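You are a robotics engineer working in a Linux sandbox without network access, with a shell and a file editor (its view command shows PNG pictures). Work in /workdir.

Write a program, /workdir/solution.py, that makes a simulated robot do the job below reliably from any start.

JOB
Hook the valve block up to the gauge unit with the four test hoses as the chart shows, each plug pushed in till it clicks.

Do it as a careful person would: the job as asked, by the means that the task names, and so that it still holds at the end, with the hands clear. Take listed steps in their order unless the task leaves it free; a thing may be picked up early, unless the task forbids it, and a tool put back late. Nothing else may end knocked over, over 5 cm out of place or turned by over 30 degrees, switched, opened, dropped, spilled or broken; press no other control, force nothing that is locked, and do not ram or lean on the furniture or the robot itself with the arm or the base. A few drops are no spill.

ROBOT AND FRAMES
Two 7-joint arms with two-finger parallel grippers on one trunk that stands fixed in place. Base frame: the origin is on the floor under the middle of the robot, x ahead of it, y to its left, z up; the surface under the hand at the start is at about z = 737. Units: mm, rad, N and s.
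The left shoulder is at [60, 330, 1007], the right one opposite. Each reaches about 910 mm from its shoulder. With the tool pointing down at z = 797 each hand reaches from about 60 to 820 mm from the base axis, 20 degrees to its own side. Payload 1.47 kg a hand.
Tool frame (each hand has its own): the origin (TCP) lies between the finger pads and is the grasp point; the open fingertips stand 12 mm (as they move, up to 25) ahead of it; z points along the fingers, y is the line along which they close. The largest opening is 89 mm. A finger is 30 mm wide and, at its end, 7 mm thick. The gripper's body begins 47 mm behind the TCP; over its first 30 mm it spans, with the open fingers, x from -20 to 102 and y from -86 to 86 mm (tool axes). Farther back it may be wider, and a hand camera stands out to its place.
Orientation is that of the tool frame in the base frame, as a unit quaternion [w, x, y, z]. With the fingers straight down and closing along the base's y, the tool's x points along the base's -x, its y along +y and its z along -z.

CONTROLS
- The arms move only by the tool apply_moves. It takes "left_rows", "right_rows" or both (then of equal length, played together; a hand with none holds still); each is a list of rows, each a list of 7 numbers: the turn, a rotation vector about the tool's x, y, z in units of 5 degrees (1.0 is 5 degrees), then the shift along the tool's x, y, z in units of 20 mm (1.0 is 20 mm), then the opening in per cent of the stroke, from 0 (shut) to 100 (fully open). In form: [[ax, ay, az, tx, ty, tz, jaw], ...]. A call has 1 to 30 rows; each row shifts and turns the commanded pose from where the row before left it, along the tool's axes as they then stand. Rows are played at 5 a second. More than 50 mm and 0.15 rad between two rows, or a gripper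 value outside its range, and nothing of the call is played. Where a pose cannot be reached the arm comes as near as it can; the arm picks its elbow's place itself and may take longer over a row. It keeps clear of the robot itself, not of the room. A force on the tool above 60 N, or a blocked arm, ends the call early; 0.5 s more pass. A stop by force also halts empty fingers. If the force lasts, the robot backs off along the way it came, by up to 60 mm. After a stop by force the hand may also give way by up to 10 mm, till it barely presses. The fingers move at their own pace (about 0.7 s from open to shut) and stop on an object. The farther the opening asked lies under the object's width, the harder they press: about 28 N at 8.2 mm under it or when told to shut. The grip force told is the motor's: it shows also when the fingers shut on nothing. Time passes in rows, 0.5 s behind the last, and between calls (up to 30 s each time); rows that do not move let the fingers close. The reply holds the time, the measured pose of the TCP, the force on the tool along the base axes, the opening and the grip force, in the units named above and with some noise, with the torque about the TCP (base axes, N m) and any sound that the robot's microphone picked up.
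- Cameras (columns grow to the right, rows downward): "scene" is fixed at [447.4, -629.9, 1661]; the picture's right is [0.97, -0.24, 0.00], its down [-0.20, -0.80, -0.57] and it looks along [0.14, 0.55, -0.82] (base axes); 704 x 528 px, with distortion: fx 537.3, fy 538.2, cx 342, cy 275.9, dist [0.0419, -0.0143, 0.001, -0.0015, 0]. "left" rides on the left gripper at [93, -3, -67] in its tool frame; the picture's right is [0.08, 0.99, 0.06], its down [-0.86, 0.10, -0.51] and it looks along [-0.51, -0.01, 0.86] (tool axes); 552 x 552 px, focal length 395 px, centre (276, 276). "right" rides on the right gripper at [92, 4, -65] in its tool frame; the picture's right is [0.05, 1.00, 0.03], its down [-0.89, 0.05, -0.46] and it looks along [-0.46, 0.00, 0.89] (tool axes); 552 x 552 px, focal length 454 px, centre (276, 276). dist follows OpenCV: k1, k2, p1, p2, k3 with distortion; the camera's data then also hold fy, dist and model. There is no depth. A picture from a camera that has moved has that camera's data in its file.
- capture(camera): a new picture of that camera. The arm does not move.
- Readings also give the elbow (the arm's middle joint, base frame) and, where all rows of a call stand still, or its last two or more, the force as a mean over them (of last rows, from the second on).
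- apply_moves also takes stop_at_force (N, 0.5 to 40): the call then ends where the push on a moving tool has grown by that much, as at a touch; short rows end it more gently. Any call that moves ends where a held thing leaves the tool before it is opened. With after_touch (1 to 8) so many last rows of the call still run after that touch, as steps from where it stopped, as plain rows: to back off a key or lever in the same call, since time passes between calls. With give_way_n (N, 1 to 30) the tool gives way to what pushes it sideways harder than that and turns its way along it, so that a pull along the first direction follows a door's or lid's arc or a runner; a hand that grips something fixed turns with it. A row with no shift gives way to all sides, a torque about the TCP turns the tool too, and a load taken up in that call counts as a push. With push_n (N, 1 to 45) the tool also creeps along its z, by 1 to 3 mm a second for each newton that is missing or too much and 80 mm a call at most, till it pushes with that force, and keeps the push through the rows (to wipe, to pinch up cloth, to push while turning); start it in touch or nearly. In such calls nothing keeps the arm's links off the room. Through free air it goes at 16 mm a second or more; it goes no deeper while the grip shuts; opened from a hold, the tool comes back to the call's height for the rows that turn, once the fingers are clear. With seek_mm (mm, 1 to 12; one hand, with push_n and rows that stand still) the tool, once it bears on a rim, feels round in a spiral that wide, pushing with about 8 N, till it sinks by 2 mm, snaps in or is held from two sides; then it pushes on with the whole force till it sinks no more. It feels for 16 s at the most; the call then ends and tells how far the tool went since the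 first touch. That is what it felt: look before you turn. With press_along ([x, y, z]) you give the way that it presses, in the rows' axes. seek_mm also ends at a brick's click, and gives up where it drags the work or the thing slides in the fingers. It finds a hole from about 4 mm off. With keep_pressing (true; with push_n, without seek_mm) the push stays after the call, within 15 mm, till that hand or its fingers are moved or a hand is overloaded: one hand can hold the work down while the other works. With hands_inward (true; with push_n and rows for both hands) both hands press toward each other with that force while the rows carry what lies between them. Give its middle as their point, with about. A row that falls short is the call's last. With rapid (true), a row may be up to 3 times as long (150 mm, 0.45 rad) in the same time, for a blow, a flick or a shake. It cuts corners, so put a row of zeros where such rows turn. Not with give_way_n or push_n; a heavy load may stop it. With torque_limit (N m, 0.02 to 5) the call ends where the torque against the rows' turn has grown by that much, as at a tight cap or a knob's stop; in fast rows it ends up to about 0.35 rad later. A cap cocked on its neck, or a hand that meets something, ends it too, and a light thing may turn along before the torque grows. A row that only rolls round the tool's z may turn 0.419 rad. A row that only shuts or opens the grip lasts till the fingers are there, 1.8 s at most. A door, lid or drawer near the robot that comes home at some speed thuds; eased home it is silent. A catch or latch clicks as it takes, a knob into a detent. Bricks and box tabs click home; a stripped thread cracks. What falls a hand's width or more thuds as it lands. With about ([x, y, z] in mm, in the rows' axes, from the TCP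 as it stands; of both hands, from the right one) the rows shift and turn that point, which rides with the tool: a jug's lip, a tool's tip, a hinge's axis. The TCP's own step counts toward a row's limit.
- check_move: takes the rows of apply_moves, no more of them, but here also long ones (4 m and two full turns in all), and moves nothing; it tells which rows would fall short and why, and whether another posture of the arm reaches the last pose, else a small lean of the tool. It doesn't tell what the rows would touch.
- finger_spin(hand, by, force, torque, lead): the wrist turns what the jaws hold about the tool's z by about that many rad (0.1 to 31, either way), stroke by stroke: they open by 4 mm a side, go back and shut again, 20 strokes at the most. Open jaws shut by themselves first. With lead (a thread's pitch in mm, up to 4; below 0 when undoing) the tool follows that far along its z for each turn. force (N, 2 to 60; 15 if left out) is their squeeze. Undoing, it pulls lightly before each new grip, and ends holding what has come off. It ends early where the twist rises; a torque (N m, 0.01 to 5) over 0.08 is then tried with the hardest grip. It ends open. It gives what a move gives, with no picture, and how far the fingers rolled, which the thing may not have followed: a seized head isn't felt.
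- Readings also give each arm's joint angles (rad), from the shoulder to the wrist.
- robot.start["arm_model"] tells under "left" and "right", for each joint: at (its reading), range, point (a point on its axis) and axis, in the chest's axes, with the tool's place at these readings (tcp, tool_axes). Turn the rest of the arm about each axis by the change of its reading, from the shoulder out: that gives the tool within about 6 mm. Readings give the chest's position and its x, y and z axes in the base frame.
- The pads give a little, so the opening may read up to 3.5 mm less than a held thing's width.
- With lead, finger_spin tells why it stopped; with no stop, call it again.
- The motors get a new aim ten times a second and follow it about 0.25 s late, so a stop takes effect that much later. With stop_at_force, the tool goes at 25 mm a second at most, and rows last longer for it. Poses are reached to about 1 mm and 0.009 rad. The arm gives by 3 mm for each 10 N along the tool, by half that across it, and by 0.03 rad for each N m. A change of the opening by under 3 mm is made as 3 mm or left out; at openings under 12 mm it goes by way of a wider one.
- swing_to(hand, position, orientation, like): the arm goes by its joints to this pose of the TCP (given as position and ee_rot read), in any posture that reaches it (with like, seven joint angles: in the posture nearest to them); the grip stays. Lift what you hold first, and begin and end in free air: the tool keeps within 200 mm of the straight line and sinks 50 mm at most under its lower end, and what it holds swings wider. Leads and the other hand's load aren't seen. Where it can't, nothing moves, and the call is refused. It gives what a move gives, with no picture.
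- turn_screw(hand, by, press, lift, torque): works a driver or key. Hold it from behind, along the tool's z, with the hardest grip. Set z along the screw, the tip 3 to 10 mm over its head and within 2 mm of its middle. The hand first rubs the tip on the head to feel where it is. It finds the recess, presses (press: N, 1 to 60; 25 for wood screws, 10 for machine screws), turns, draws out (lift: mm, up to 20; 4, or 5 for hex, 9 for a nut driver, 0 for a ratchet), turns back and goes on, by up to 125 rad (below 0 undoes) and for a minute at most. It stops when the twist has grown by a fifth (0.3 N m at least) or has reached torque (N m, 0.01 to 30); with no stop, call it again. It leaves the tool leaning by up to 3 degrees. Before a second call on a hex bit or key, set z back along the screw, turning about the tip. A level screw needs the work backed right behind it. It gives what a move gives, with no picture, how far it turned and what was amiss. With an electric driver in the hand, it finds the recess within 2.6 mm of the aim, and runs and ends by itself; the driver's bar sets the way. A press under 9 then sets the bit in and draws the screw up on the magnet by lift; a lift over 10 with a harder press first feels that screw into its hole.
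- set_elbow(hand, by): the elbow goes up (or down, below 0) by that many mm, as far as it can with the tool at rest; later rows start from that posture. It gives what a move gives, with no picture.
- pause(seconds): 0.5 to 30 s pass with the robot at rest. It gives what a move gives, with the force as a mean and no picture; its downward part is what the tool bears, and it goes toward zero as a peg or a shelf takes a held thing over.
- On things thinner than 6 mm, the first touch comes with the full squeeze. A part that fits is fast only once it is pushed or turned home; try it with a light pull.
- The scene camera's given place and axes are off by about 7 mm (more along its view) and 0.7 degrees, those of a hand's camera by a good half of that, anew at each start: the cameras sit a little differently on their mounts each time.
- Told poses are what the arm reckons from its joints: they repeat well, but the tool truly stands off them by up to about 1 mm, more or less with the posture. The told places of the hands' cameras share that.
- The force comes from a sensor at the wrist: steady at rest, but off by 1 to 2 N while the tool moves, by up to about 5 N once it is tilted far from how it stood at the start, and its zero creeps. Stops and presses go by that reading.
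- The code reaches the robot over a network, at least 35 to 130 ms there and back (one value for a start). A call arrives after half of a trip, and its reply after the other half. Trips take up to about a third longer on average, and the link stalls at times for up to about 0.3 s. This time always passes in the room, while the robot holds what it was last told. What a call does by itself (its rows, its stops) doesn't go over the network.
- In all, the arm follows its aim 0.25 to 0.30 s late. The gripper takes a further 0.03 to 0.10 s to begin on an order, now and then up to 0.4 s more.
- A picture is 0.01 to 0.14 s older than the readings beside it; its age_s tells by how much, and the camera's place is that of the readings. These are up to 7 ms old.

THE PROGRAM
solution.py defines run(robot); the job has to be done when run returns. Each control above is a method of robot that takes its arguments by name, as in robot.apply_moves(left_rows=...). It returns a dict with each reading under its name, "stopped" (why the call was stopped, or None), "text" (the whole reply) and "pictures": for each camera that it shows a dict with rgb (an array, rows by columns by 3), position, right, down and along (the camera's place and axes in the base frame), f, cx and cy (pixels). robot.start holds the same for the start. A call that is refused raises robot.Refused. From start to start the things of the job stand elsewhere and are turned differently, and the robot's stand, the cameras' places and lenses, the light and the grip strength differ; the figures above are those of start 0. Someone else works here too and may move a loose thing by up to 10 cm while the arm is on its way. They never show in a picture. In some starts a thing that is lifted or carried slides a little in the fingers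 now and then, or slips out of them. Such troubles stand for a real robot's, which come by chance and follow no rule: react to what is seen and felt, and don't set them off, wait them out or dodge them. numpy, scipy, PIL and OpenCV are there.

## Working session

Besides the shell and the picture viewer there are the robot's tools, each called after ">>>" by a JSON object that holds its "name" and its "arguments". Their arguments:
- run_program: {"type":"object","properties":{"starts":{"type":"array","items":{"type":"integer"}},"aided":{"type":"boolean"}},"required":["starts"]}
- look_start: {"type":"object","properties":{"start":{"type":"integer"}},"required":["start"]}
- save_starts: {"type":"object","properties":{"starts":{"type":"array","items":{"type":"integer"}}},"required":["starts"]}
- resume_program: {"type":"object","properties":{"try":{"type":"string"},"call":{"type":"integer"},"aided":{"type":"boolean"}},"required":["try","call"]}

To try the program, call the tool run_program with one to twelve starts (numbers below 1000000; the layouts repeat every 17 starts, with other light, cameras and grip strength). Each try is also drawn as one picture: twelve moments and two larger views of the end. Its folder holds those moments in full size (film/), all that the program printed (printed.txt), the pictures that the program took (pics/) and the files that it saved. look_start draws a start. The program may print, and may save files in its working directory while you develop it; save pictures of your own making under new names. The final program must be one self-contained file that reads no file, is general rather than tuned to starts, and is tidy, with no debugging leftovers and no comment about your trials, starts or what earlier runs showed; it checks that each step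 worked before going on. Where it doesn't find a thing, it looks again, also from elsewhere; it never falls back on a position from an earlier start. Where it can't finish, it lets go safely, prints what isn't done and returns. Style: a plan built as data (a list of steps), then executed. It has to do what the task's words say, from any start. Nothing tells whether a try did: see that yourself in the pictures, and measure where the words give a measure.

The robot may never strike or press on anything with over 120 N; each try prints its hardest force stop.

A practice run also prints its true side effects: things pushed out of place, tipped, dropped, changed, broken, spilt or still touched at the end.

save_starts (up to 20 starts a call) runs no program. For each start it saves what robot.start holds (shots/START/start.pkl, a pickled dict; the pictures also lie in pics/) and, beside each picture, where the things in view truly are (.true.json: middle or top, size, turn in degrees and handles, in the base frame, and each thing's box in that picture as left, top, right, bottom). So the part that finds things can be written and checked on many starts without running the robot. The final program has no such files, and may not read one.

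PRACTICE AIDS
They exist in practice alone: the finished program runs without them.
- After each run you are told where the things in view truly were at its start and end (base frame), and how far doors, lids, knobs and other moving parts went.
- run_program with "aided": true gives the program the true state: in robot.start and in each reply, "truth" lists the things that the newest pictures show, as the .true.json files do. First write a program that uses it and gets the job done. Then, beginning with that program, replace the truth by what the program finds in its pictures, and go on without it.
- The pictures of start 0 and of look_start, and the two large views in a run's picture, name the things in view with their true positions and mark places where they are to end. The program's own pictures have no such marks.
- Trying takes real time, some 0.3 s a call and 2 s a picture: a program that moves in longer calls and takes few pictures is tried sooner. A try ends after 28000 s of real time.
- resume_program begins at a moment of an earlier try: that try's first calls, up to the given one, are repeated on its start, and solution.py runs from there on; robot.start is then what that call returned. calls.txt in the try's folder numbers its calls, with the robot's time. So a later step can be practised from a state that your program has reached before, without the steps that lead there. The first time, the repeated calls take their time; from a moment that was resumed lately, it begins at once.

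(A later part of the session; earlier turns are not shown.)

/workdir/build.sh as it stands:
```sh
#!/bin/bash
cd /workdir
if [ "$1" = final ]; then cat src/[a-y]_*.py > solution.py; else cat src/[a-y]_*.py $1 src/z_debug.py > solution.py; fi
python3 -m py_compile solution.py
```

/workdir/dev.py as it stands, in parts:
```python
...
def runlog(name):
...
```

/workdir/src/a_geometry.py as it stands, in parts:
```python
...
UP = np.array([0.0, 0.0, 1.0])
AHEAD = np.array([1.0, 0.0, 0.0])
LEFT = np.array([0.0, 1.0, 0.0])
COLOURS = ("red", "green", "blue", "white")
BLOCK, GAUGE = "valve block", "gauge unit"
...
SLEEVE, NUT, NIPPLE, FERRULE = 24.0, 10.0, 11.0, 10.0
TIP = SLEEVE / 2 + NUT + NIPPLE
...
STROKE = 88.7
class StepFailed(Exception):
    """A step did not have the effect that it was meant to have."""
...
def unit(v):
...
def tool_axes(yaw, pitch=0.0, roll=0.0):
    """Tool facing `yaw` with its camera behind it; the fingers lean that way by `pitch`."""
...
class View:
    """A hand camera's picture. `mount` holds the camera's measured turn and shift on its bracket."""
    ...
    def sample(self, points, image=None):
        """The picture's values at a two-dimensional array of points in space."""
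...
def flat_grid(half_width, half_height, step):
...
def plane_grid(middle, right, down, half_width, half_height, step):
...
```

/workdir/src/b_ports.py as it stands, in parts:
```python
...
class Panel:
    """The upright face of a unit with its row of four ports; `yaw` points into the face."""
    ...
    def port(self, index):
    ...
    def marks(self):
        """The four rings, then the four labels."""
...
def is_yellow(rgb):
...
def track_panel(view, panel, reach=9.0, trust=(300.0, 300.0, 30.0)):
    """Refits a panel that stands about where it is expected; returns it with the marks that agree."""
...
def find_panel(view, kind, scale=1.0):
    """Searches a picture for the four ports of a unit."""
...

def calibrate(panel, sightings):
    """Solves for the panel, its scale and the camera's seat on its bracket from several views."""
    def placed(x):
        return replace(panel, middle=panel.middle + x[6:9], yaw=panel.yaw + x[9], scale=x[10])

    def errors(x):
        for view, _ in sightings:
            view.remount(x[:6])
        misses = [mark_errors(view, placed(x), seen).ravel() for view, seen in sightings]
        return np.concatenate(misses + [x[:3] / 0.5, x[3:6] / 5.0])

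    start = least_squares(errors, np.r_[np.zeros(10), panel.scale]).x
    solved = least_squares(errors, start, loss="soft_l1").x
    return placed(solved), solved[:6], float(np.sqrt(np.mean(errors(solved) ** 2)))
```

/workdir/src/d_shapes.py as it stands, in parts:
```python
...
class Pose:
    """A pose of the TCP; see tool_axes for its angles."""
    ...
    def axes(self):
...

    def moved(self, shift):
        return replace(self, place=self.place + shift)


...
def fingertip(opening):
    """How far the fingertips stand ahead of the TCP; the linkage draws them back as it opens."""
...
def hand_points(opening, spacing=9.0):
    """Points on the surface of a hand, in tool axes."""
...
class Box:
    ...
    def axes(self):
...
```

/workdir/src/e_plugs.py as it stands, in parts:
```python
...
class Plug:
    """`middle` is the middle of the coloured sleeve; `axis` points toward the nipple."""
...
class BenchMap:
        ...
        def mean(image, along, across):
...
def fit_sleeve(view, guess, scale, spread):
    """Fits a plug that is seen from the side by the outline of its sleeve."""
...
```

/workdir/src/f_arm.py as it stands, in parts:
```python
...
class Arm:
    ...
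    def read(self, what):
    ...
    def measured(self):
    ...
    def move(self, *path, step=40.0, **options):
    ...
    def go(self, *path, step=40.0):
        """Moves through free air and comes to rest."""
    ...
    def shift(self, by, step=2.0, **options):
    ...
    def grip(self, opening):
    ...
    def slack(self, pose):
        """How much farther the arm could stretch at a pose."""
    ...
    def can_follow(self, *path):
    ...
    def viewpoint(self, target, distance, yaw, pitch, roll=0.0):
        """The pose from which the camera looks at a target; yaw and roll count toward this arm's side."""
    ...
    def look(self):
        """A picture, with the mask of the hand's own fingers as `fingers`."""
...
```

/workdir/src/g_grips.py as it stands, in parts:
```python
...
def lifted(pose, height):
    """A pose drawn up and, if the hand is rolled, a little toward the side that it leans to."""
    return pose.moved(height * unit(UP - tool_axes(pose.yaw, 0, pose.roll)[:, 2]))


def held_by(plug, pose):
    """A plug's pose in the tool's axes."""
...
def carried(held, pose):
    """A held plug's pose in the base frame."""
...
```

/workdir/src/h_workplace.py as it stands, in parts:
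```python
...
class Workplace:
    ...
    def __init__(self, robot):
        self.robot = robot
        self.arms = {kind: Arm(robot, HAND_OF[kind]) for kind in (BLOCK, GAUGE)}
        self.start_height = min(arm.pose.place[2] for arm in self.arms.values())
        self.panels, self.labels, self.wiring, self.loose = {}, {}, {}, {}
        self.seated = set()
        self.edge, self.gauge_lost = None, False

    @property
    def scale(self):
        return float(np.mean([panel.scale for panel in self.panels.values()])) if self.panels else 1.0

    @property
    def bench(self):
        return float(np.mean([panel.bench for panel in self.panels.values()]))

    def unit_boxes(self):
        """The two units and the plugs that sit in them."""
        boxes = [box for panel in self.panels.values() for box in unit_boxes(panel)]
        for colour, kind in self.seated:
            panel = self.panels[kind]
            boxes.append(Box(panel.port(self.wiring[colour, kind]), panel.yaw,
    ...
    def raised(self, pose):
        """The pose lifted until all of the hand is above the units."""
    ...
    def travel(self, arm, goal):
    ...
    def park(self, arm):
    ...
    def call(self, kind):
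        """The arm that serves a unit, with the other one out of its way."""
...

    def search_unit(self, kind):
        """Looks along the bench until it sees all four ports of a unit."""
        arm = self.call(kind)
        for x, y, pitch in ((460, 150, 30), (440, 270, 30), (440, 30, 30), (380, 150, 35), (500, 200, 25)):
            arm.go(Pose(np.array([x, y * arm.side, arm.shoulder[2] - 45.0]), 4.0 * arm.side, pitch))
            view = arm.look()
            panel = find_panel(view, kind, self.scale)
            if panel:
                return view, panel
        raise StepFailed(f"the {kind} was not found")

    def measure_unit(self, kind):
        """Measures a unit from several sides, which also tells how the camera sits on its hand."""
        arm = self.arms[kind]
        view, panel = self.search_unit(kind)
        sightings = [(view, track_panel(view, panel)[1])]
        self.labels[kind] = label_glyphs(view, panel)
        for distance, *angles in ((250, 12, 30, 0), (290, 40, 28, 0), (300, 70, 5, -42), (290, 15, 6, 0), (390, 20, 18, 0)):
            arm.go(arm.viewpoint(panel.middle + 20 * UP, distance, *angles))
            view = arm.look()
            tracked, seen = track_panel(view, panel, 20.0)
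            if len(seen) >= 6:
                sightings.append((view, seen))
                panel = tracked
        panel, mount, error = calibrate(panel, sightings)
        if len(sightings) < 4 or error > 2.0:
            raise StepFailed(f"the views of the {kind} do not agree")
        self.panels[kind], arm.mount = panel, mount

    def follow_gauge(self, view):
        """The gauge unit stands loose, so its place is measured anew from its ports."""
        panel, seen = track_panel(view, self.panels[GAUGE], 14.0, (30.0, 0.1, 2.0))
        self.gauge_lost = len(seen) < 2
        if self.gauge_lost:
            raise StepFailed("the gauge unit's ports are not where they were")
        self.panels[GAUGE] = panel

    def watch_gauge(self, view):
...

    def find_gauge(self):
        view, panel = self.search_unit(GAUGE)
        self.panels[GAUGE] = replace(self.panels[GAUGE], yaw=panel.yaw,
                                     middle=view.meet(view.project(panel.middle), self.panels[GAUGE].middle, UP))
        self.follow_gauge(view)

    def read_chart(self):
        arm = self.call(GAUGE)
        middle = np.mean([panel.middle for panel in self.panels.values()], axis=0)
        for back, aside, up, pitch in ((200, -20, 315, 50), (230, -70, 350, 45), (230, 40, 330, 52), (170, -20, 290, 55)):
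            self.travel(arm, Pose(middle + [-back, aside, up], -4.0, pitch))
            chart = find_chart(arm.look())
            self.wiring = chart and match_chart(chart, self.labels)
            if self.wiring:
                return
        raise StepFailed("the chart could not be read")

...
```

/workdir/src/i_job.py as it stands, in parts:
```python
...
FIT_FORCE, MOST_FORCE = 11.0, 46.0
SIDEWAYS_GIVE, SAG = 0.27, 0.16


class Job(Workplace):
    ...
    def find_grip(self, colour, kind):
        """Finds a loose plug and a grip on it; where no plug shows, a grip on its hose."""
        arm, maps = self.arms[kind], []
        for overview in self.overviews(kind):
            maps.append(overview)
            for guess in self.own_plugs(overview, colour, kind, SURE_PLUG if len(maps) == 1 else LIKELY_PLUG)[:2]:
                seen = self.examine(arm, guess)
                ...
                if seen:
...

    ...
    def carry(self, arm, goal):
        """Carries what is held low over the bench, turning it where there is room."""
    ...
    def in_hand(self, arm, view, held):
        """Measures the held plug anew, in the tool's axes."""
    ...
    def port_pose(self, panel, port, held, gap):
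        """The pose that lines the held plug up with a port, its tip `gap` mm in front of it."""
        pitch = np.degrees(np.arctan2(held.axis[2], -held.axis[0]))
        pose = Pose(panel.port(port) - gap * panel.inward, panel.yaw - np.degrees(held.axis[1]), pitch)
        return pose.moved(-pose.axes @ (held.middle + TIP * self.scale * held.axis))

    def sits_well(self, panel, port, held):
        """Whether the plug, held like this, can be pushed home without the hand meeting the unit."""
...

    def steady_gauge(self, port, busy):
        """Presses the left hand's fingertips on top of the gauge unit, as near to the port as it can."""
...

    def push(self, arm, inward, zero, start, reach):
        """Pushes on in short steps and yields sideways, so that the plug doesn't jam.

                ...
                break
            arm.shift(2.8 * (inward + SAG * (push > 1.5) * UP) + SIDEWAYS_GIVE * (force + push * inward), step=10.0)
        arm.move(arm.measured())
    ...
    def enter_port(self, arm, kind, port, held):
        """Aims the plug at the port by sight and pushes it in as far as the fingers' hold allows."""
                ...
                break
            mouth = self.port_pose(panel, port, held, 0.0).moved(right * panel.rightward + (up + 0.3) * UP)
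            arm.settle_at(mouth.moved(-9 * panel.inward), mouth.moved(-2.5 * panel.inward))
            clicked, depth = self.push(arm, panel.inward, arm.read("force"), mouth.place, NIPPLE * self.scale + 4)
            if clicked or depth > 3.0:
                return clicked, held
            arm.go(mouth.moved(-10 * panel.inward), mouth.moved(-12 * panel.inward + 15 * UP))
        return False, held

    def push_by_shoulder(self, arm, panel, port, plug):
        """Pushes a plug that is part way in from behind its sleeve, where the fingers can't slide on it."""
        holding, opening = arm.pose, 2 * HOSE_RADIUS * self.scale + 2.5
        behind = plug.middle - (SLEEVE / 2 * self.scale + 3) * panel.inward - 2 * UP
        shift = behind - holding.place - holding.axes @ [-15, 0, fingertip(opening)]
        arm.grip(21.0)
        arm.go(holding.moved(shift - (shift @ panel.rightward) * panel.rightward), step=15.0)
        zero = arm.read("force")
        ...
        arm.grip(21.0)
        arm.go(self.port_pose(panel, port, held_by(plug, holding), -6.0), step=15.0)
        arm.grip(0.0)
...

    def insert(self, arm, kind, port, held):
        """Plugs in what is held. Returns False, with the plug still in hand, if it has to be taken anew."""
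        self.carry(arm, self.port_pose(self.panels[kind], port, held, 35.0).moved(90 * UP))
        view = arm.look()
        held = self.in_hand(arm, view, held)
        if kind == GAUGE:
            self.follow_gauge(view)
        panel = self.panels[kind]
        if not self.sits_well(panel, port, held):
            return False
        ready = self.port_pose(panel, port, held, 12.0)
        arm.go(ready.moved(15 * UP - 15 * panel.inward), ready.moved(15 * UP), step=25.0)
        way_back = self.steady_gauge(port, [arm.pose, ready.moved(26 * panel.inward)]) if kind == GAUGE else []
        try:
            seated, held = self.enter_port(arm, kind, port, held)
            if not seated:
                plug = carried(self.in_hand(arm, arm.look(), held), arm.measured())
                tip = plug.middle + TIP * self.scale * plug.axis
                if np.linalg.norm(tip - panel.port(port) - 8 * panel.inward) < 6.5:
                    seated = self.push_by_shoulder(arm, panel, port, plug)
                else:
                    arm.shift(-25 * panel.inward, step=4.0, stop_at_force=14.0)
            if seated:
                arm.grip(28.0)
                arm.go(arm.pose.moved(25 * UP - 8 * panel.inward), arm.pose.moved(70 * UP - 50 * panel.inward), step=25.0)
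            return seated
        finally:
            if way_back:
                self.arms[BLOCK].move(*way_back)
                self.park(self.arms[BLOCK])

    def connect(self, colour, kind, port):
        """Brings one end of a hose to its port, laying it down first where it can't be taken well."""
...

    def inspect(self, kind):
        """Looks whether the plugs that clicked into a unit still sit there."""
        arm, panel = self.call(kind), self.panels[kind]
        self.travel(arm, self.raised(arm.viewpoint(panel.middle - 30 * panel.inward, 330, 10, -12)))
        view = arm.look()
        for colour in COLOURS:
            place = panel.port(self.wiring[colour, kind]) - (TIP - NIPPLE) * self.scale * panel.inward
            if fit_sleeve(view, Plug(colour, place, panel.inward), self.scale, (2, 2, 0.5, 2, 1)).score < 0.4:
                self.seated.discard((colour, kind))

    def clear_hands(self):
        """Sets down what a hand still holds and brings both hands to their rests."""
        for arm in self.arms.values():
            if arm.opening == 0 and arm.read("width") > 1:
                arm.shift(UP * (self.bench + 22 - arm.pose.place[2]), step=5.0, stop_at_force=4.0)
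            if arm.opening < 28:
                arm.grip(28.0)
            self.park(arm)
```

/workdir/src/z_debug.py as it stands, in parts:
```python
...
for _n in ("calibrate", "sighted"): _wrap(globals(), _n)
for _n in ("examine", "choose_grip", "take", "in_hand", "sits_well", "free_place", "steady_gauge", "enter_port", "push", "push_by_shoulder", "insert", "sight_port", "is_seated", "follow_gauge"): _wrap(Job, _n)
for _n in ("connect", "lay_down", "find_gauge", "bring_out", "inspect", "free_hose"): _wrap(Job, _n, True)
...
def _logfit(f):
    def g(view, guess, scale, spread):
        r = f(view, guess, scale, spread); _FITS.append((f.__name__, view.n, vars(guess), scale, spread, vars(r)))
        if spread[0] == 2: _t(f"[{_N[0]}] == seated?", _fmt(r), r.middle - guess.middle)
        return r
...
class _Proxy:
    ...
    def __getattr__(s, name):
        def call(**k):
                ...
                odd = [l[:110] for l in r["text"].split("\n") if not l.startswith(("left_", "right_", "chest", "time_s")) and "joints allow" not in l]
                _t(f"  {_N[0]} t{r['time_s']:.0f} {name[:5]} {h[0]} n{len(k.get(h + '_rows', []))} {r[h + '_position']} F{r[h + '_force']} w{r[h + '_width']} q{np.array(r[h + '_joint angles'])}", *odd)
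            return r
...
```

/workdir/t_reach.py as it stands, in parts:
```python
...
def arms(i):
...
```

```bash
cd /workdir && cat > ed.py <<'EOF'
class F:
    def __init__(s,n):
        import glob; s.p=glob.glob(f'/workdir/src/{n}_*.py')[0]; s.s=open(s.p).read()
    def rep(s,a,b,n=1):
        assert a in s.s, ('missing',a[:60]); s.s=s.s.replace(a,b) if n==0 else s.s.replace(a,b,n); return s
    def cut(s,a,b,new):
        i=s.s.index(a); j=s.s.index(b,i+1) if b else len(s.s); s.s=s.s[:i]+new+s.s[j:]; return s
    def save(s): open(s.p,'w').write(s.s)
EOF
python3 - <<'EOF'
from ed import F
F('b').rep('''def calibrate(''','''def panel_by_labels(view, panel, reach=135.0):
    """Searches for the gauge unit's four labels, light on yellow, about where it last stood."""
    paper = ~is_yellow(view.rgb.astype(np.float32))
    u, v = (x.ravel()[[0, 1, 2, 3, 5, 6, 7, 8]] for x in flat_grid(1, 1, 1.0))
    shifts = plane_grid(np.zeros(3), AHEAD, LEFT, reach, reach, 2.5).reshape(-1, 1, 3)
    found = []
    for turn in np.arange(-30.0, 30.1, 2.0):
        turned = replace(panel, yaw=panel.yaw + turn)
        border = panel.scale * (np.outer(u, turned.rightward) + np.outer(v, UP))
        inside, outside = (view.sample(shifts + (turned.marks()[4:, None] + size * border).reshape(-1, 3), paper)
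                           for size in (6.0, 11.0))
        score = (inside - outside).mean(-1)
        found.append((score.max(), replace(turned, middle=panel.middle + shifts[np.argmax(score), 0])))
    score, panel = max(found, key=lambda pair: pair[0])
    return panel if score > 0.8 else None


def calibrate(''').save()
F('h').cut('    def search_unit','    def measure_unit','''    def search_unit(self, kind):
        """Looks along the bench until it sees all four ports of a unit."""
        arm = self.call(kind)
        for x, y, pitch in ((460, 150, 30), (440, 270, 30), (440, 30, 30), (380, 150, 35), (500, 200, 25)):
            arm.go(Pose(np.array([x, y * arm.side, arm.shoulder[2] - 45.0]), 4.0 * arm.side, pitch))
            view = arm.look()
            panel = panel_by_labels(view, self.panels[kind]) if self.gauge_lost else find_panel(view, kind, self.scale)
            if panel:
                return view, panel
        raise StepFailed(f"the {kind} was not found")

''').cut('    def find_gauge','    def read_chart','''    def find_gauge(self):
        view, self.panels[GAUGE] = self.search_unit(GAUGE)
        self.follow_gauge(view)

''').save()
F('d').rep('''    def moved(self, shift):''','''    @property
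    def upward(self):
        """Up as the hand is rolled."""
        return -tool_axes(self.yaw, 0, self.roll)[:, 2]

    def moved(self, shift):''').save()
F('g').rep("unit(UP - tool_axes(pose.yaw, 0, pose.roll)[:, 2])","unit(UP + pose.upward)").save()
f=F('i')
f.rep('''SIDEWAYS_GIVE, SAG = 0.27, 0.16
''','''SIDEWAYS_GIVE, SAG = 0.27, 0.12
BRACE_DOWN, BRACE_BACK = 45.0, 9.0
ROLL_AT = {BLOCK: 0.0, GAUGE: 28.0}
''')
f.rep('''        arm, maps = self.arms[kind], []
''','''        arm, maps = self.arms[kind], []
        if self.gauge_lost:
            self.find_gauge()
''').rep('''                if self.gauge_lost:
                    self.find_gauge()
                    self.call(kind)
''','''                if self.gauge_lost:
                    raise StepFailed("the gauge unit has moved")
''')
f.rep('''panel.yaw - np.degrees(held.axis[1]), pitch)''','''panel.yaw, pitch, ROLL_AT[panel.kind])''')
f.cut('    def steady_gauge','    def push(','''    def brace_poses(self, port, busy):
        """Poses with the left fingertips on the gauge unit's top, clear of the other hand, nearest the port first."""
        arm, panel = self.arms[BLOCK], self.panels[GAUGE]
        other = cKDTree(np.concatenate([pose.place + hand_points(30) @ pose.axes.T for pose in busy]))
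        options = []
        for aside, depth in itertools.product(range(-135, 111, 15), (25, 45, 65)):
            spot = panel.middle + self.scale * (depth * panel.inward + aside * panel.rightward + 100 * UP)
            offset, here = abs((spot - panel.port(port)) @ panel.rightward), []
            for yaw, lean in itertools.product(range(95, 160, 10), (45, 54, 62)):
                pose = Pose(spot, yaw, -lean)
                pose = pose.moved(-pose.axes @ [-15, 0, fingertip(0)])
                if offset < 170 and arm.slack(pose) > 8:
                    gap = other.query(pose.place + hand_points(0)[::4] @ pose.axes.T, distance_upper_bound=50)[0].min()
                    if gap > 18:
                        here.append((max(offset, 15) - min(gap, 50) - 0.4 * min(arm.slack(pose), 40), pose))
            options += sorted(here, key=lambda option: option[0])[:1]
        return [pose for _, pose in sorted(options, key=lambda option: option[0])]

    @contextlib.contextmanager
    def gauge_braced(self, port, busy):
        """Holds the gauge unit against the push: the left hand presses on its top and draws back a little."""
        arm, panel = self.arms[BLOCK], self.panels[GAUGE]
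        arm.opening = 0.0
        ways = ([self.raised(pose.moved(-90 * pose.axes[:, 2])), pose.moved(12 * UP), pose]
                for pose in self.brace_poses(port, busy))
        way = next((way for way in ways if arm.can_follow(*way)), None)
        if way is None:
            raise StepFailed("the left hand can't reach the gauge unit")
        arm.go(*way[:2])
        zero = arm.read("force")
        try:
            if not arm.shift(-25 * UP, step=3.0, stop_at_force=5.0):
                raise StepFailed("the left hand did not meet the gauge unit")
            homeward = unit((arm.shoulder - arm.pose.place) * [1, 1, 0])
            for share in (0.3, 0.6, 0.9, 1.0, 1.0):
                lack = share * (BRACE_DOWN * UP + BRACE_BACK * panel.inward) - (arm.read("force") - zero)
                arm.shift(lack[2] * (0.2 * homeward - 0.7 * UP) - 0.22 * lack * [1, 1, 0], step=8.0)
            yield
        finally:
            arm.move(arm.measured(), way[1].moved(10 * UP), way[0], step=20.0)
            arm.pose = arm.measured()
            self.park(arm)

''')
f.rep("SAG * (push > 1.5) * UP","SAG * (push > 1.5) * arm.pose.upward")
f.rep("(up + 0.3) * UP","up * UP")
f.rep("* panel.inward - 2 * UP","* panel.inward - 2 * holding.upward").rep("shift - (shift @ panel.rightward) * panel.rightward","holding.axes @ (shift @ holding.axes * [1, 0, 1])")
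f.cut('    def insert(','    def connect(','''    def insert(self, arm, kind, port, held):
        """Plugs in what is held. Returns False, with the plug still in hand, if it has to be taken anew."""
        outlook = self.port_pose(self.panels[kind], min(max(port, 1), 2) if kind == GAUGE else port, held, 45.0)
        self.carry(arm, replace(outlook.moved((85 if kind == GAUGE else 45) * UP), roll=0.0))
        view = arm.look()
        held = self.in_hand(arm, view, held)
        if kind == GAUGE:
            self.follow_gauge(view)
        panel = self.panels[kind]
        if not self.sits_well(panel, port, held):
            return False
        ready = self.port_pose(panel, port, held, 12.0)
        arm.go(ready.moved(25 * UP - 25 * panel.inward), ready.moved(15 * UP), step=25.0)
        busy = [arm.pose, ready.moved(28 * panel.inward)]
        with self.gauge_braced(port, busy) if kind == GAUGE else contextlib.nullcontext():
            seated, entered, held = self.enter_port(arm, kind, port, held)
            if entered and not seated:
                plug = carried(self.in_hand(arm, arm.look(), held), arm.measured())
                miss = plug.middle + TIP * self.scale * plug.axis - panel.port(port)
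                if miss @ panel.inward > 2 and np.linalg.norm(np.cross(miss, panel.inward)) < 5:
                    seated = self.push_by_shoulder(arm, panel, plug)
                else:
                    arm.shift(-25 * panel.inward, step=4.0, stop_at_force=14.0)
            if seated:
                arm.grip(28.0)
                arm.go(arm.pose.moved(20 * arm.pose.upward - 15 * panel.inward), step=15.0)
        if seated:
            arm.go(arm.pose.moved(50 * UP - 40 * panel.inward))
        return seated

''')
f.rep('''            if clicked or depth > 3.0:
                return clicked, held''','''            if clicked or depth > 3.0:
                return clicked, True, held''').rep("return False, held","return False, False, held")
f.rep("def push_by_shoulder(self, arm, panel, port, plug)","def push_by_shoulder(self, arm, panel, plug)").rep("arm.go(self.port_pose(panel, port, held_by(plug, holding), -6.0), step=15.0)","arm.go(holding.moved(-2 * panel.inward), step=15.0)")
f.cut('    def inspect(','    def clear_hands(','''    def inspect(self, kind):
        """Looks, from more than one side if need be, whether the plugs that clicked still sit in their ports."""
        arm, panel = self.call(kind), self.panels[kind]
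        unseen = {colour for colour in COLOURS if (colour, kind) in self.seated}
        for yaw, pitch in ((10, -8), (60, -12), (90, -20)):
            if unseen:
                arm.opening = STROKE
                self.travel(arm, self.raised(arm.viewpoint(panel.middle + (30 - 1.3 * yaw) * panel.inward, 380, yaw, pitch)))
                view = arm.look()
                unseen = {colour for colour in unseen if not self.plug_in_port(view, colour, kind)}
        self.seated -= {(colour, kind) for colour in unseen}

    def plug_in_port(self, view, colour, kind):
        """The plug that a view from above shows in a port, or None."""
        panel = self.panels[kind]
        place = panel.port(self.wiring[colour, kind]) - (TIP - NIPPLE) * self.scale * panel.inward
        plug = fit_sleeve(view, Plug(colour, place, panel.inward), self.scale, (4, 2.5, 0.5, 2, 1))
        return plug if plug.score > 0.55 else None

''')
f.save()
F('z').rep("spread[0] == 2:","spread[0] == 4:").rep('"steady_gauge"','"brace_poses"').rep('''q{np.array(r[h + '_joint angles'])}", *odd)''','''q{np.array(r[h + '_joint angles'])}", *odd, *([f"L{r['left_position']}{r['left_force']}"] if h == "right" and r["left_force"][2] > 8 else []))''').save()
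EOF
./build.sh; cat > t_lab.py <<'EOF'
from t_fit import *
for s,lo,hi in ((2,381,388),(6,345,352),(7,822,830)):
    D=runlog(f'013_start{s}'); P=Panel(**D['panels'][GAUGE])
    for e in D['log']:
        if lo<=e['n']<=hi:
            v=View(e['pic'],e['mount']); t0=time.time(); p=panel_by_labels(v,P)
            print(s,e['n'],p and (p.middle+45*p.inward,p.yaw,len(track_panel(v,p,14.0,(30,.1,2))[1])),[(t['centre'],t['yaw']+90) for t in e['truth'] if t['name']=='gauge unit'],round(time.time()-t0,1))
EOF
python3 t_lab.py
```

```text
2 383 None [([769.0, -131.0, 814.0], 18.0)] 1.1
2 385 None [([769.0, -131.0, 814.0], 18.0)] 1.0
2 387 (array([ 768.34, -130.95,  785.88]), np.float64(18.41749000236438), 5) [([769.0, -131.0, 814.0], 18.0)] 1.1
6 347 None [([674.0, -118.0, 810.0], -16.0)] 1.0
6 349 None [([674.0, -118.0, 810.0], -16.0)] 0.9
6 351 None [([674.0, -118.0, 810.0], -16.0)] 1.0
7 824 None [([749.0, -172.0, 808.0], 27.0)] 0.9
7 826 None [([749.0, -172.0, 808.0], 27.0)] 1.0
7 828 (array([ 742.83, -171.94,  776.11]), np.float64(27.541736563427847), 4) [([749.0, -172.0, 808.0], 27.0)] 1.0
7 830 (array([ 745.33, -171.94,  776.11]), np.float64(27.541736563427847), 5) [([749.0, -172.0, 808.0], 27.0)] 1.0
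```

```bash
cd /workdir && wc -l src/*.py && cat build.sh && cat ed.py && cat tr.sh
```

```text
  135 src/a_geometry.py
  187 src/b_ports.py
   85 src/c_chart.py
  128 src/d_shapes.py
  217 src/e_plugs.py
  114 src/f_arm.py
  100 src/g_grips.py
  199 src/h_workplace.py
  308 src/i_job.py
   60 src/j_plan.py
   73 src/z_debug.py
 1606 total
#!/bin/bash
cd /workdir
if [ "$1" = final ]; then cat src/[a-y]_*.py > solution.py; else cat src/[a-y]_*.py $1 src/z_debug.py > solution.py; fi
python3 -m py_compile solution.py
class F:
    def __init__(s,n):
        import glob; s.p=glob.glob(f'/workdir/src/{n}_*.py')[0]; s.s=open(s.p).read()
    def rep(s,a,b,n=1):
        assert a in s.s, ('missing',a[:60]); s.s=s.s.replace(a,b) if n==0 else s.s.replace(a,b,n); return s
    def cut(s,a,b,new):
        i=s.s.index(a); j=s.s.index(b,i+1) if b else len(s.s); s.s=s.s[:i]+new+s.s[j:]; return s
    def save(s): open(s.p,'w').write(s.s)
#!/bin/bash
# tr.sh RUN FROM TO : calls of a trace
awk -v a=$2 -v b=$3 '{n=$1; gsub(/[\[\]]/,"",n); if(n+0>=a && n+0<=b) print }' runs/$1/trace.txt | sed 's/ q\[[^]]*\]//; s/stopped in row \([0-9]*\) ([a-z]* hand): the force on the tool changed.*/STOP\1/' | cut -c1-170
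```

```bash
cd /workdir && cat src/a_geometry.py src/b_ports.py
```

```text
"""Connects the valve block to the gauge unit with the four test hoses, as the chart shows.

The hand cameras find the ports, read the chart and find the plugs. From that a plan is
built as a list of steps and then executed. Lengths are in mm, angles in degrees.
"""
import contextlib
import functools
import itertools
from dataclasses import dataclass, replace

import cv2
import numpy as np
from scipy import ndimage
from scipy.optimize import least_squares, linear_sum_assignment
from scipy.spatial import cKDTree
from scipy.spatial.transform import Rotation

UP = np.array([0.0, 0.0, 1.0])
AHEAD = np.array([1.0, 0.0, 0.0])
LEFT = np.array([0.0, 1.0, 0.0])
COLOURS = ("red", "green", "blue", "white")
BLOCK, GAUGE = "valve block", "gauge unit"
HAND_OF = {BLOCK: "left", GAUGE: "right"}
SIDE_OF = {"left": 1.0, "right": -1.0}

# Shapes of the things at scale 1; the scale itself is measured.
PORT_PITCH = {BLOCK: 48.0, GAUGE: 72.0}
PORT_HEIGHT = {BLOCK: 42.0, GAUGE: 43.0}
LABEL_RISE = {BLOCK: 22.2, GAUGE: 22.0}
LABEL_SIZE = (18.0, 16.0)
RING_FLATS = (18.0, 10.0)
PLUG_RADIUS = 7.0
SLEEVE, NUT, NIPPLE, FERRULE = 24.0, 10.0, 11.0, 10.0
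TIP = SLEEVE / 2 + NUT + NIPPLE
HOSE_RADIUS, HOSE_LENGTH = 2.4, 510.0

STROKE = 88.7


class StepFailed(Exception):
    """A step did not have the effect that it was meant to have."""


# ---------------------------------------------------------------- geometry

def unit(v):
    return v / np.linalg.norm(v, axis=-1, keepdims=True)


def heading(yaw):
    return np.array([np.cos(np.radians(yaw)), np.sin(np.radians(yaw)), 0.0])


def yaw_of(v):
    return float(np.degrees(np.arctan2(v[1], v[0])))


def wrap(angle):
    return (angle + 180.0) % 360.0 - 180.0


def tool_axes(yaw, pitch=0.0, roll=0.0):
    """Tool facing `yaw` with its camera behind it; the fingers lean that way by `pitch`."""
    turn = Rotation.from_euler("ZXY", [yaw, roll, -pitch], degrees=True)
    return turn.as_matrix() @ np.diag([-1.0, 1.0, -1.0])


def angle_between(a, b):
    return float(np.degrees(Rotation.from_matrix(a.T @ b).magnitude()))


class View:
    """A hand camera's picture. `mount` holds the camera's measured turn and shift on its bracket."""

    def __init__(self, picture, mount=np.zeros(6)):
        self.rgb = np.ascontiguousarray(picture["rgb"])
        self.focal = float(picture["f"])
        self.middle = np.array([picture["cx"], picture["cy"]], float) - 0.5
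        told = np.array([picture["right"], picture["down"], picture["along"]], float).T
        self.told = np.array(picture["position"], float), Rotation.from_matrix(told).as_matrix()
        self.remount(mount)

    def remount(self, mount):
        self.origin = self.told[0] + self.told[1] @ mount[3:]
        self.axes = self.told[1] @ Rotation.from_rotvec(np.radians(mount[:3])).as_matrix()

    def project(self, points):
        local = (np.asarray(points, float) - self.origin) @ self.axes
        return local[..., :2] / np.maximum(local[..., 2:], 1.0) * self.focal + self.middle

    def shows(self, points, margin=0.0):
        pixels = self.project(points)
        size = np.array(self.rgb.shape[1::-1]) - 1
        return np.all((pixels >= margin) & (pixels <= size - margin), axis=-1)

    def ray(self, pixels):
        flat = (np.asarray(pixels, float) - self.middle) / self.focal
        return unit(np.concatenate([flat, np.ones_like(flat[..., :1])], -1) @ self.axes.T)

    def meet(self, pixels, point, normal):
        """Where the rays through the pixels meet a plane."""
        rays = self.ray(pixels)
        return self.origin + rays * (((point - self.origin) @ normal) / (rays @ normal))[..., None]

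    def sample(self, points, image=None):
        """The picture's values at a two-dimensional array of points in space."""
        return sample_pixels(self.rgb if image is None else image, self.project(points))


def sample_pixels(image, pixels):
    pixels = np.clip(pixels, -1e4, 1e4).astype(np.float32)
    return cv2.remap(image.astype(np.float32), pixels[..., 0], pixels[..., 1], cv2.INTER_LINEAR,
                     borderMode=cv2.BORDER_REPLICATE)


def flat_grid(half_width, half_height, step):
    columns, rows = (step * np.arange(-round(h / step), round(h / step) + 1) for h in (half_width, half_height))
    return np.meshgrid(columns, rows)


def plane_grid(middle, right, down, half_width, half_height, step):
    u, v = flat_grid(half_width, half_height, step)
    return middle + u[..., None] * right + v[..., None] * down


def peak_of(score):
    """Offset (columns, rows) of a map's highest point from its middle; None if it lies on the border."""
    row, column = np.unravel_index(np.argmax(score), score.shape)
    if not (0 < row < score.shape[0] - 1 and 0 < column < score.shape[1] - 1):
        return None
    lines = score[row, column - 1:column + 2], score[row - 1:row + 2, column]
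    fine = [0.5 * (a - c) / min(a - 2 * b + c, -1e-9) for a, b, c in lines]
    return np.array([column, row]) + fine - (np.array(score.shape[::-1]) - 1) / 2


# ---------------------------------------------------------------- ports

@dataclass
class Panel:
    """The upright face of a unit with its row of four ports; `yaw` points into the face."""
    kind: str
    middle: np.ndarray
    yaw: float
    scale: float = 1.0

    @property
    def inward(self):
        return heading(self.yaw)

    @property
    def rightward(self):
        return heading(self.yaw - 90.0)

    @property
    def bench(self):
        return self.middle[2] - PORT_HEIGHT[self.kind] * self.scale

    def port(self, index):
        return self.middle + (index - 1.5) * PORT_PITCH[self.kind] * self.scale * self.rightward

    def label(self, index):
        return self.port(index) + LABEL_RISE[self.kind] * self.scale * UP

    def marks(self):
        """The four rings, then the four labels."""
        return np.array([self.port(i) for i in range(4)] + [self.label(i) for i in range(4)])

    def patch(self, middle, half_width, half_height, step):
        return plane_grid(middle, self.rightward * self.scale, -UP * self.scale, half_width, half_height, step)


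def ring_depth(u, v):
    """How far a point of the face lies inside a port's hexagonal ring."""
    reach = np.maximum(np.abs(v), 0.866 * np.abs(u) + 0.5 * np.abs(v))
    return np.minimum(RING_FLATS[0] / 2 - reach, reach - RING_FLATS[1] / 2)


def label_depth(u, v):
    return np.minimum(LABEL_SIZE[0] / 2 - np.abs(u), LABEL_SIZE[1] / 2 - np.abs(v))


def face_brightness(view):
    """Rings and labels stand out in blue from both the dark and the yellow paint."""
    return np.sqrt(view.rgb[..., 2].astype(np.float32) + 4.0)


def is_yellow(rgb):
    return rgb[..., 0] + rgb[..., 1] > 3.4 * rgb[..., 2]


def port_candidates(view):
    """Places that look like a ring under a label, as (score, pixel, distance ahead, kind)."""
    u, v = flat_grid(16, 23, 1.0)
    v = v - 11
    label = np.clip(label_depth(u, v + 22) + 0.5, 0, 1) - 0.45 * (label_depth(1.6 * u, v + 22) > 2)
    pattern = cv2.GaussianBlur((label + 0.8 * np.clip(ring_depth(u, v) + 0.5, 0, 1)).astype(np.float32), (0, 0), 0.7)
    bright, found = face_brightness(view), []
    for distance in np.geomspace(200, 560, 14):
        middle = view.origin + distance * AHEAD - 0.65 * distance * UP
        grid = plane_grid(middle, -LEFT, -UP, 0.95 * distance, 0.45 * distance, 1.0)
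        score = cv2.matchTemplate(view.sample(grid, bright), pattern, cv2.TM_CCOEFF_NORMED)
        for row, column in np.argwhere((score > 0.55) & (score == ndimage.maximum_filter(score, 21))):
            point = grid[row + 34, column + 16]
            if view.shows(point, 6):
                paint = view.sample(plane_grid(point - 17 * UP, LEFT, UP, 12, 4, 2.0))
                kind = GAUGE if is_yellow(np.median(paint, axis=(0, 1))) else BLOCK
                found.append((score[row, column], view.project(point), distance, kind))
    kept = []
    for candidate in sorted(found, key=lambda c: -c[0]):
        if all(np.linalg.norm(candidate[1] - other[1]) > 18 for other in kept):
            kept.append(candidate)
    return kept


def measure_marks(view, panel, reach=4.0):
    """Pixels of the rings and labels that are seen within `reach` of where `panel` expects them."""
    step, bright, seen = 0.25, face_brightness(view), {}
    u, v = flat_grid(13, 11.5, step)
    depths = ring_depth(u, v), label_depth(u, v)
    for number, point in enumerate(panel.marks()):
        if not view.shows(panel.patch(point, 11, 11, 11)).all():
            continue
        depth = depths[number // 4]
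        edges = (depth * np.exp(-0.5 * (depth / 0.7) ** 2)).astype(np.float32)
        band = np.abs(depth) < 1.8
        edges[band] -= edges[band].mean()
        edges[~band] = 0
        patch = view.sample(panel.patch(point, 13 + reach, 11.5 + reach, step), bright)
        shift = peak_of(cv2.matchTemplate(patch - patch.mean(), edges, cv2.TM_CCORR))
        if shift is None:
            continue
        point = point + (shift[0] * panel.rightward - shift[1] * UP) * step * panel.scale
        values = view.sample(panel.patch(point, 13, 11.5, step), bright)[band]
        if values.std() > 0 and np.corrcoef(values, np.tanh(depth[band] / 0.7))[0, 1] > 0.72:
            seen[number] = view.project(point)
    return seen


def mark_errors(view, panel, seen):
    return view.project(panel.marks()[list(seen)]) - np.array(list(seen.values()))


def fit_panel(panel, sightings, trust=(300.0, 300.0, 30.0)):
    """Places a panel by (view, marks) pairs; `trust` is how far off it may be in place, height and yaw."""
    def placed(x):
        return replace(panel, middle=panel.middle + x[:3], yaw=panel.yaw + x[3])

    def errors(x):
        misses = [mark_errors(view, placed(x), seen).ravel() for view, seen in sightings if seen]
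        return np.concatenate(misses + [0.4 * x / [trust[0], *trust]])

    start = least_squares(errors, np.zeros(4)).x
    return placed(least_squares(errors, start, loss="soft_l1", f_scale=0.6).x)


def track_panel(view, panel, reach=9.0, trust=(300.0, 300.0, 30.0)):
    """Refits a panel that stands about where it is expected; returns it with the marks that agree."""
    seen = {}
    for window in (reach, 4.0, 2.0):
        seen = measure_marks(view, panel, window)
        if len(seen) < 2:
            return panel, {}
        panel = fit_panel(panel, [(view, seen)], trust)
    misses = np.linalg.norm(mark_errors(view, panel, seen), axis=1)
    return panel, {number: pixel for (number, pixel), miss in zip(seen.items(), misses) if miss < 3.0}


def sighted(view, panel):
    """The panel nudged to where a close view shows it, which takes out what the arm's readings are off by."""
    return fit_panel(panel, [(view, measure_marks(view, panel, 3.0))], (0.6, 0.6, 0.1))


def find_panel(view, kind, scale=1.0):
    """Searches a picture for the four ports of a unit."""
    candidates = sorted([c for c in port_candidates(view) if c[3] == kind][:7], key=lambda c: -c[1][0])
    best, most = None, 6
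    for a, b in itertools.combinations(candidates, 2):
        distance = (a[2] + b[2]) / 2 * scale
        ends = view.meet([a[1], b[1]], view.origin + distance * AHEAD, AHEAD)
        steps = (ends[0, 1] - ends[1, 1]) / (PORT_PITCH[kind] * scale)
        if not 2.3 < steps < 3.7 or abs(ends[0, 2] - ends[1, 2]) > 0.35 * (ends[0, 1] - ends[1, 1]):
            continue
        guess = fit_panel(Panel(kind, ends.mean(0), 0.0, scale), [(view, {0: a[1], 3: b[1]})])
        guess, seen = track_panel(view, guess, 5.0)
        if len(seen) > most:
            best, most = guess, len(seen)
    return best


def panel_by_labels(view, panel, reach=135.0):
    """Searches for the gauge unit's four labels, light on yellow, about where it last stood."""
    paper = ~is_yellow(view.rgb.astype(np.float32))
    u, v = (x.ravel()[[0, 1, 2, 3, 5, 6, 7, 8]] for x in flat_grid(1, 1, 1.0))
    shifts = plane_grid(np.zeros(3), AHEAD, LEFT, reach, reach, 2.5).reshape(-1, 1, 3)
    found = []
    for turn in np.arange(-30.0, 30.1, 2.0):
        turned = replace(panel, yaw=panel.yaw + turn)
        border = panel.scale * (np.outer(u, turned.rightward) + np.outer(v, UP))
        inside, outside = (view.sample(shifts + (turned.marks()[4:, None] + size * border).reshape(-1, 3), paper)
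                           for size in (6.0, 11.0))
        score = (inside - outside).mean(-1)
        found.append((score.max(), replace(turned, middle=panel.middle + shifts[np.argmax(score), 0])))
    score, panel = max(found, key=lambda pair: pair[0])
    return panel if score > 0.8 else None


def calibrate(panel, sightings):
    """Solves for the panel, its scale and the camera's seat on its bracket from several views."""
    def placed(x):
        return replace(panel, middle=panel.middle + x[6:9], yaw=panel.yaw + x[9], scale=x[10])

    def errors(x):
        for view, _ in sightings:
            view.remount(x[:6])
        misses = [mark_errors(view, placed(x), seen).ravel() for view, seen in sightings]
        return np.concatenate(misses + [x[:3] / 0.5, x[3:6] / 5.0])

    start = least_squares(errors, np.r_[np.zeros(10), panel.scale]).x
    solved = least_squares(errors, start, loss="soft_l1").x
    return placed(solved), solved[:6], float(np.sqrt(np.mean(errors(solved) ** 2)))
```

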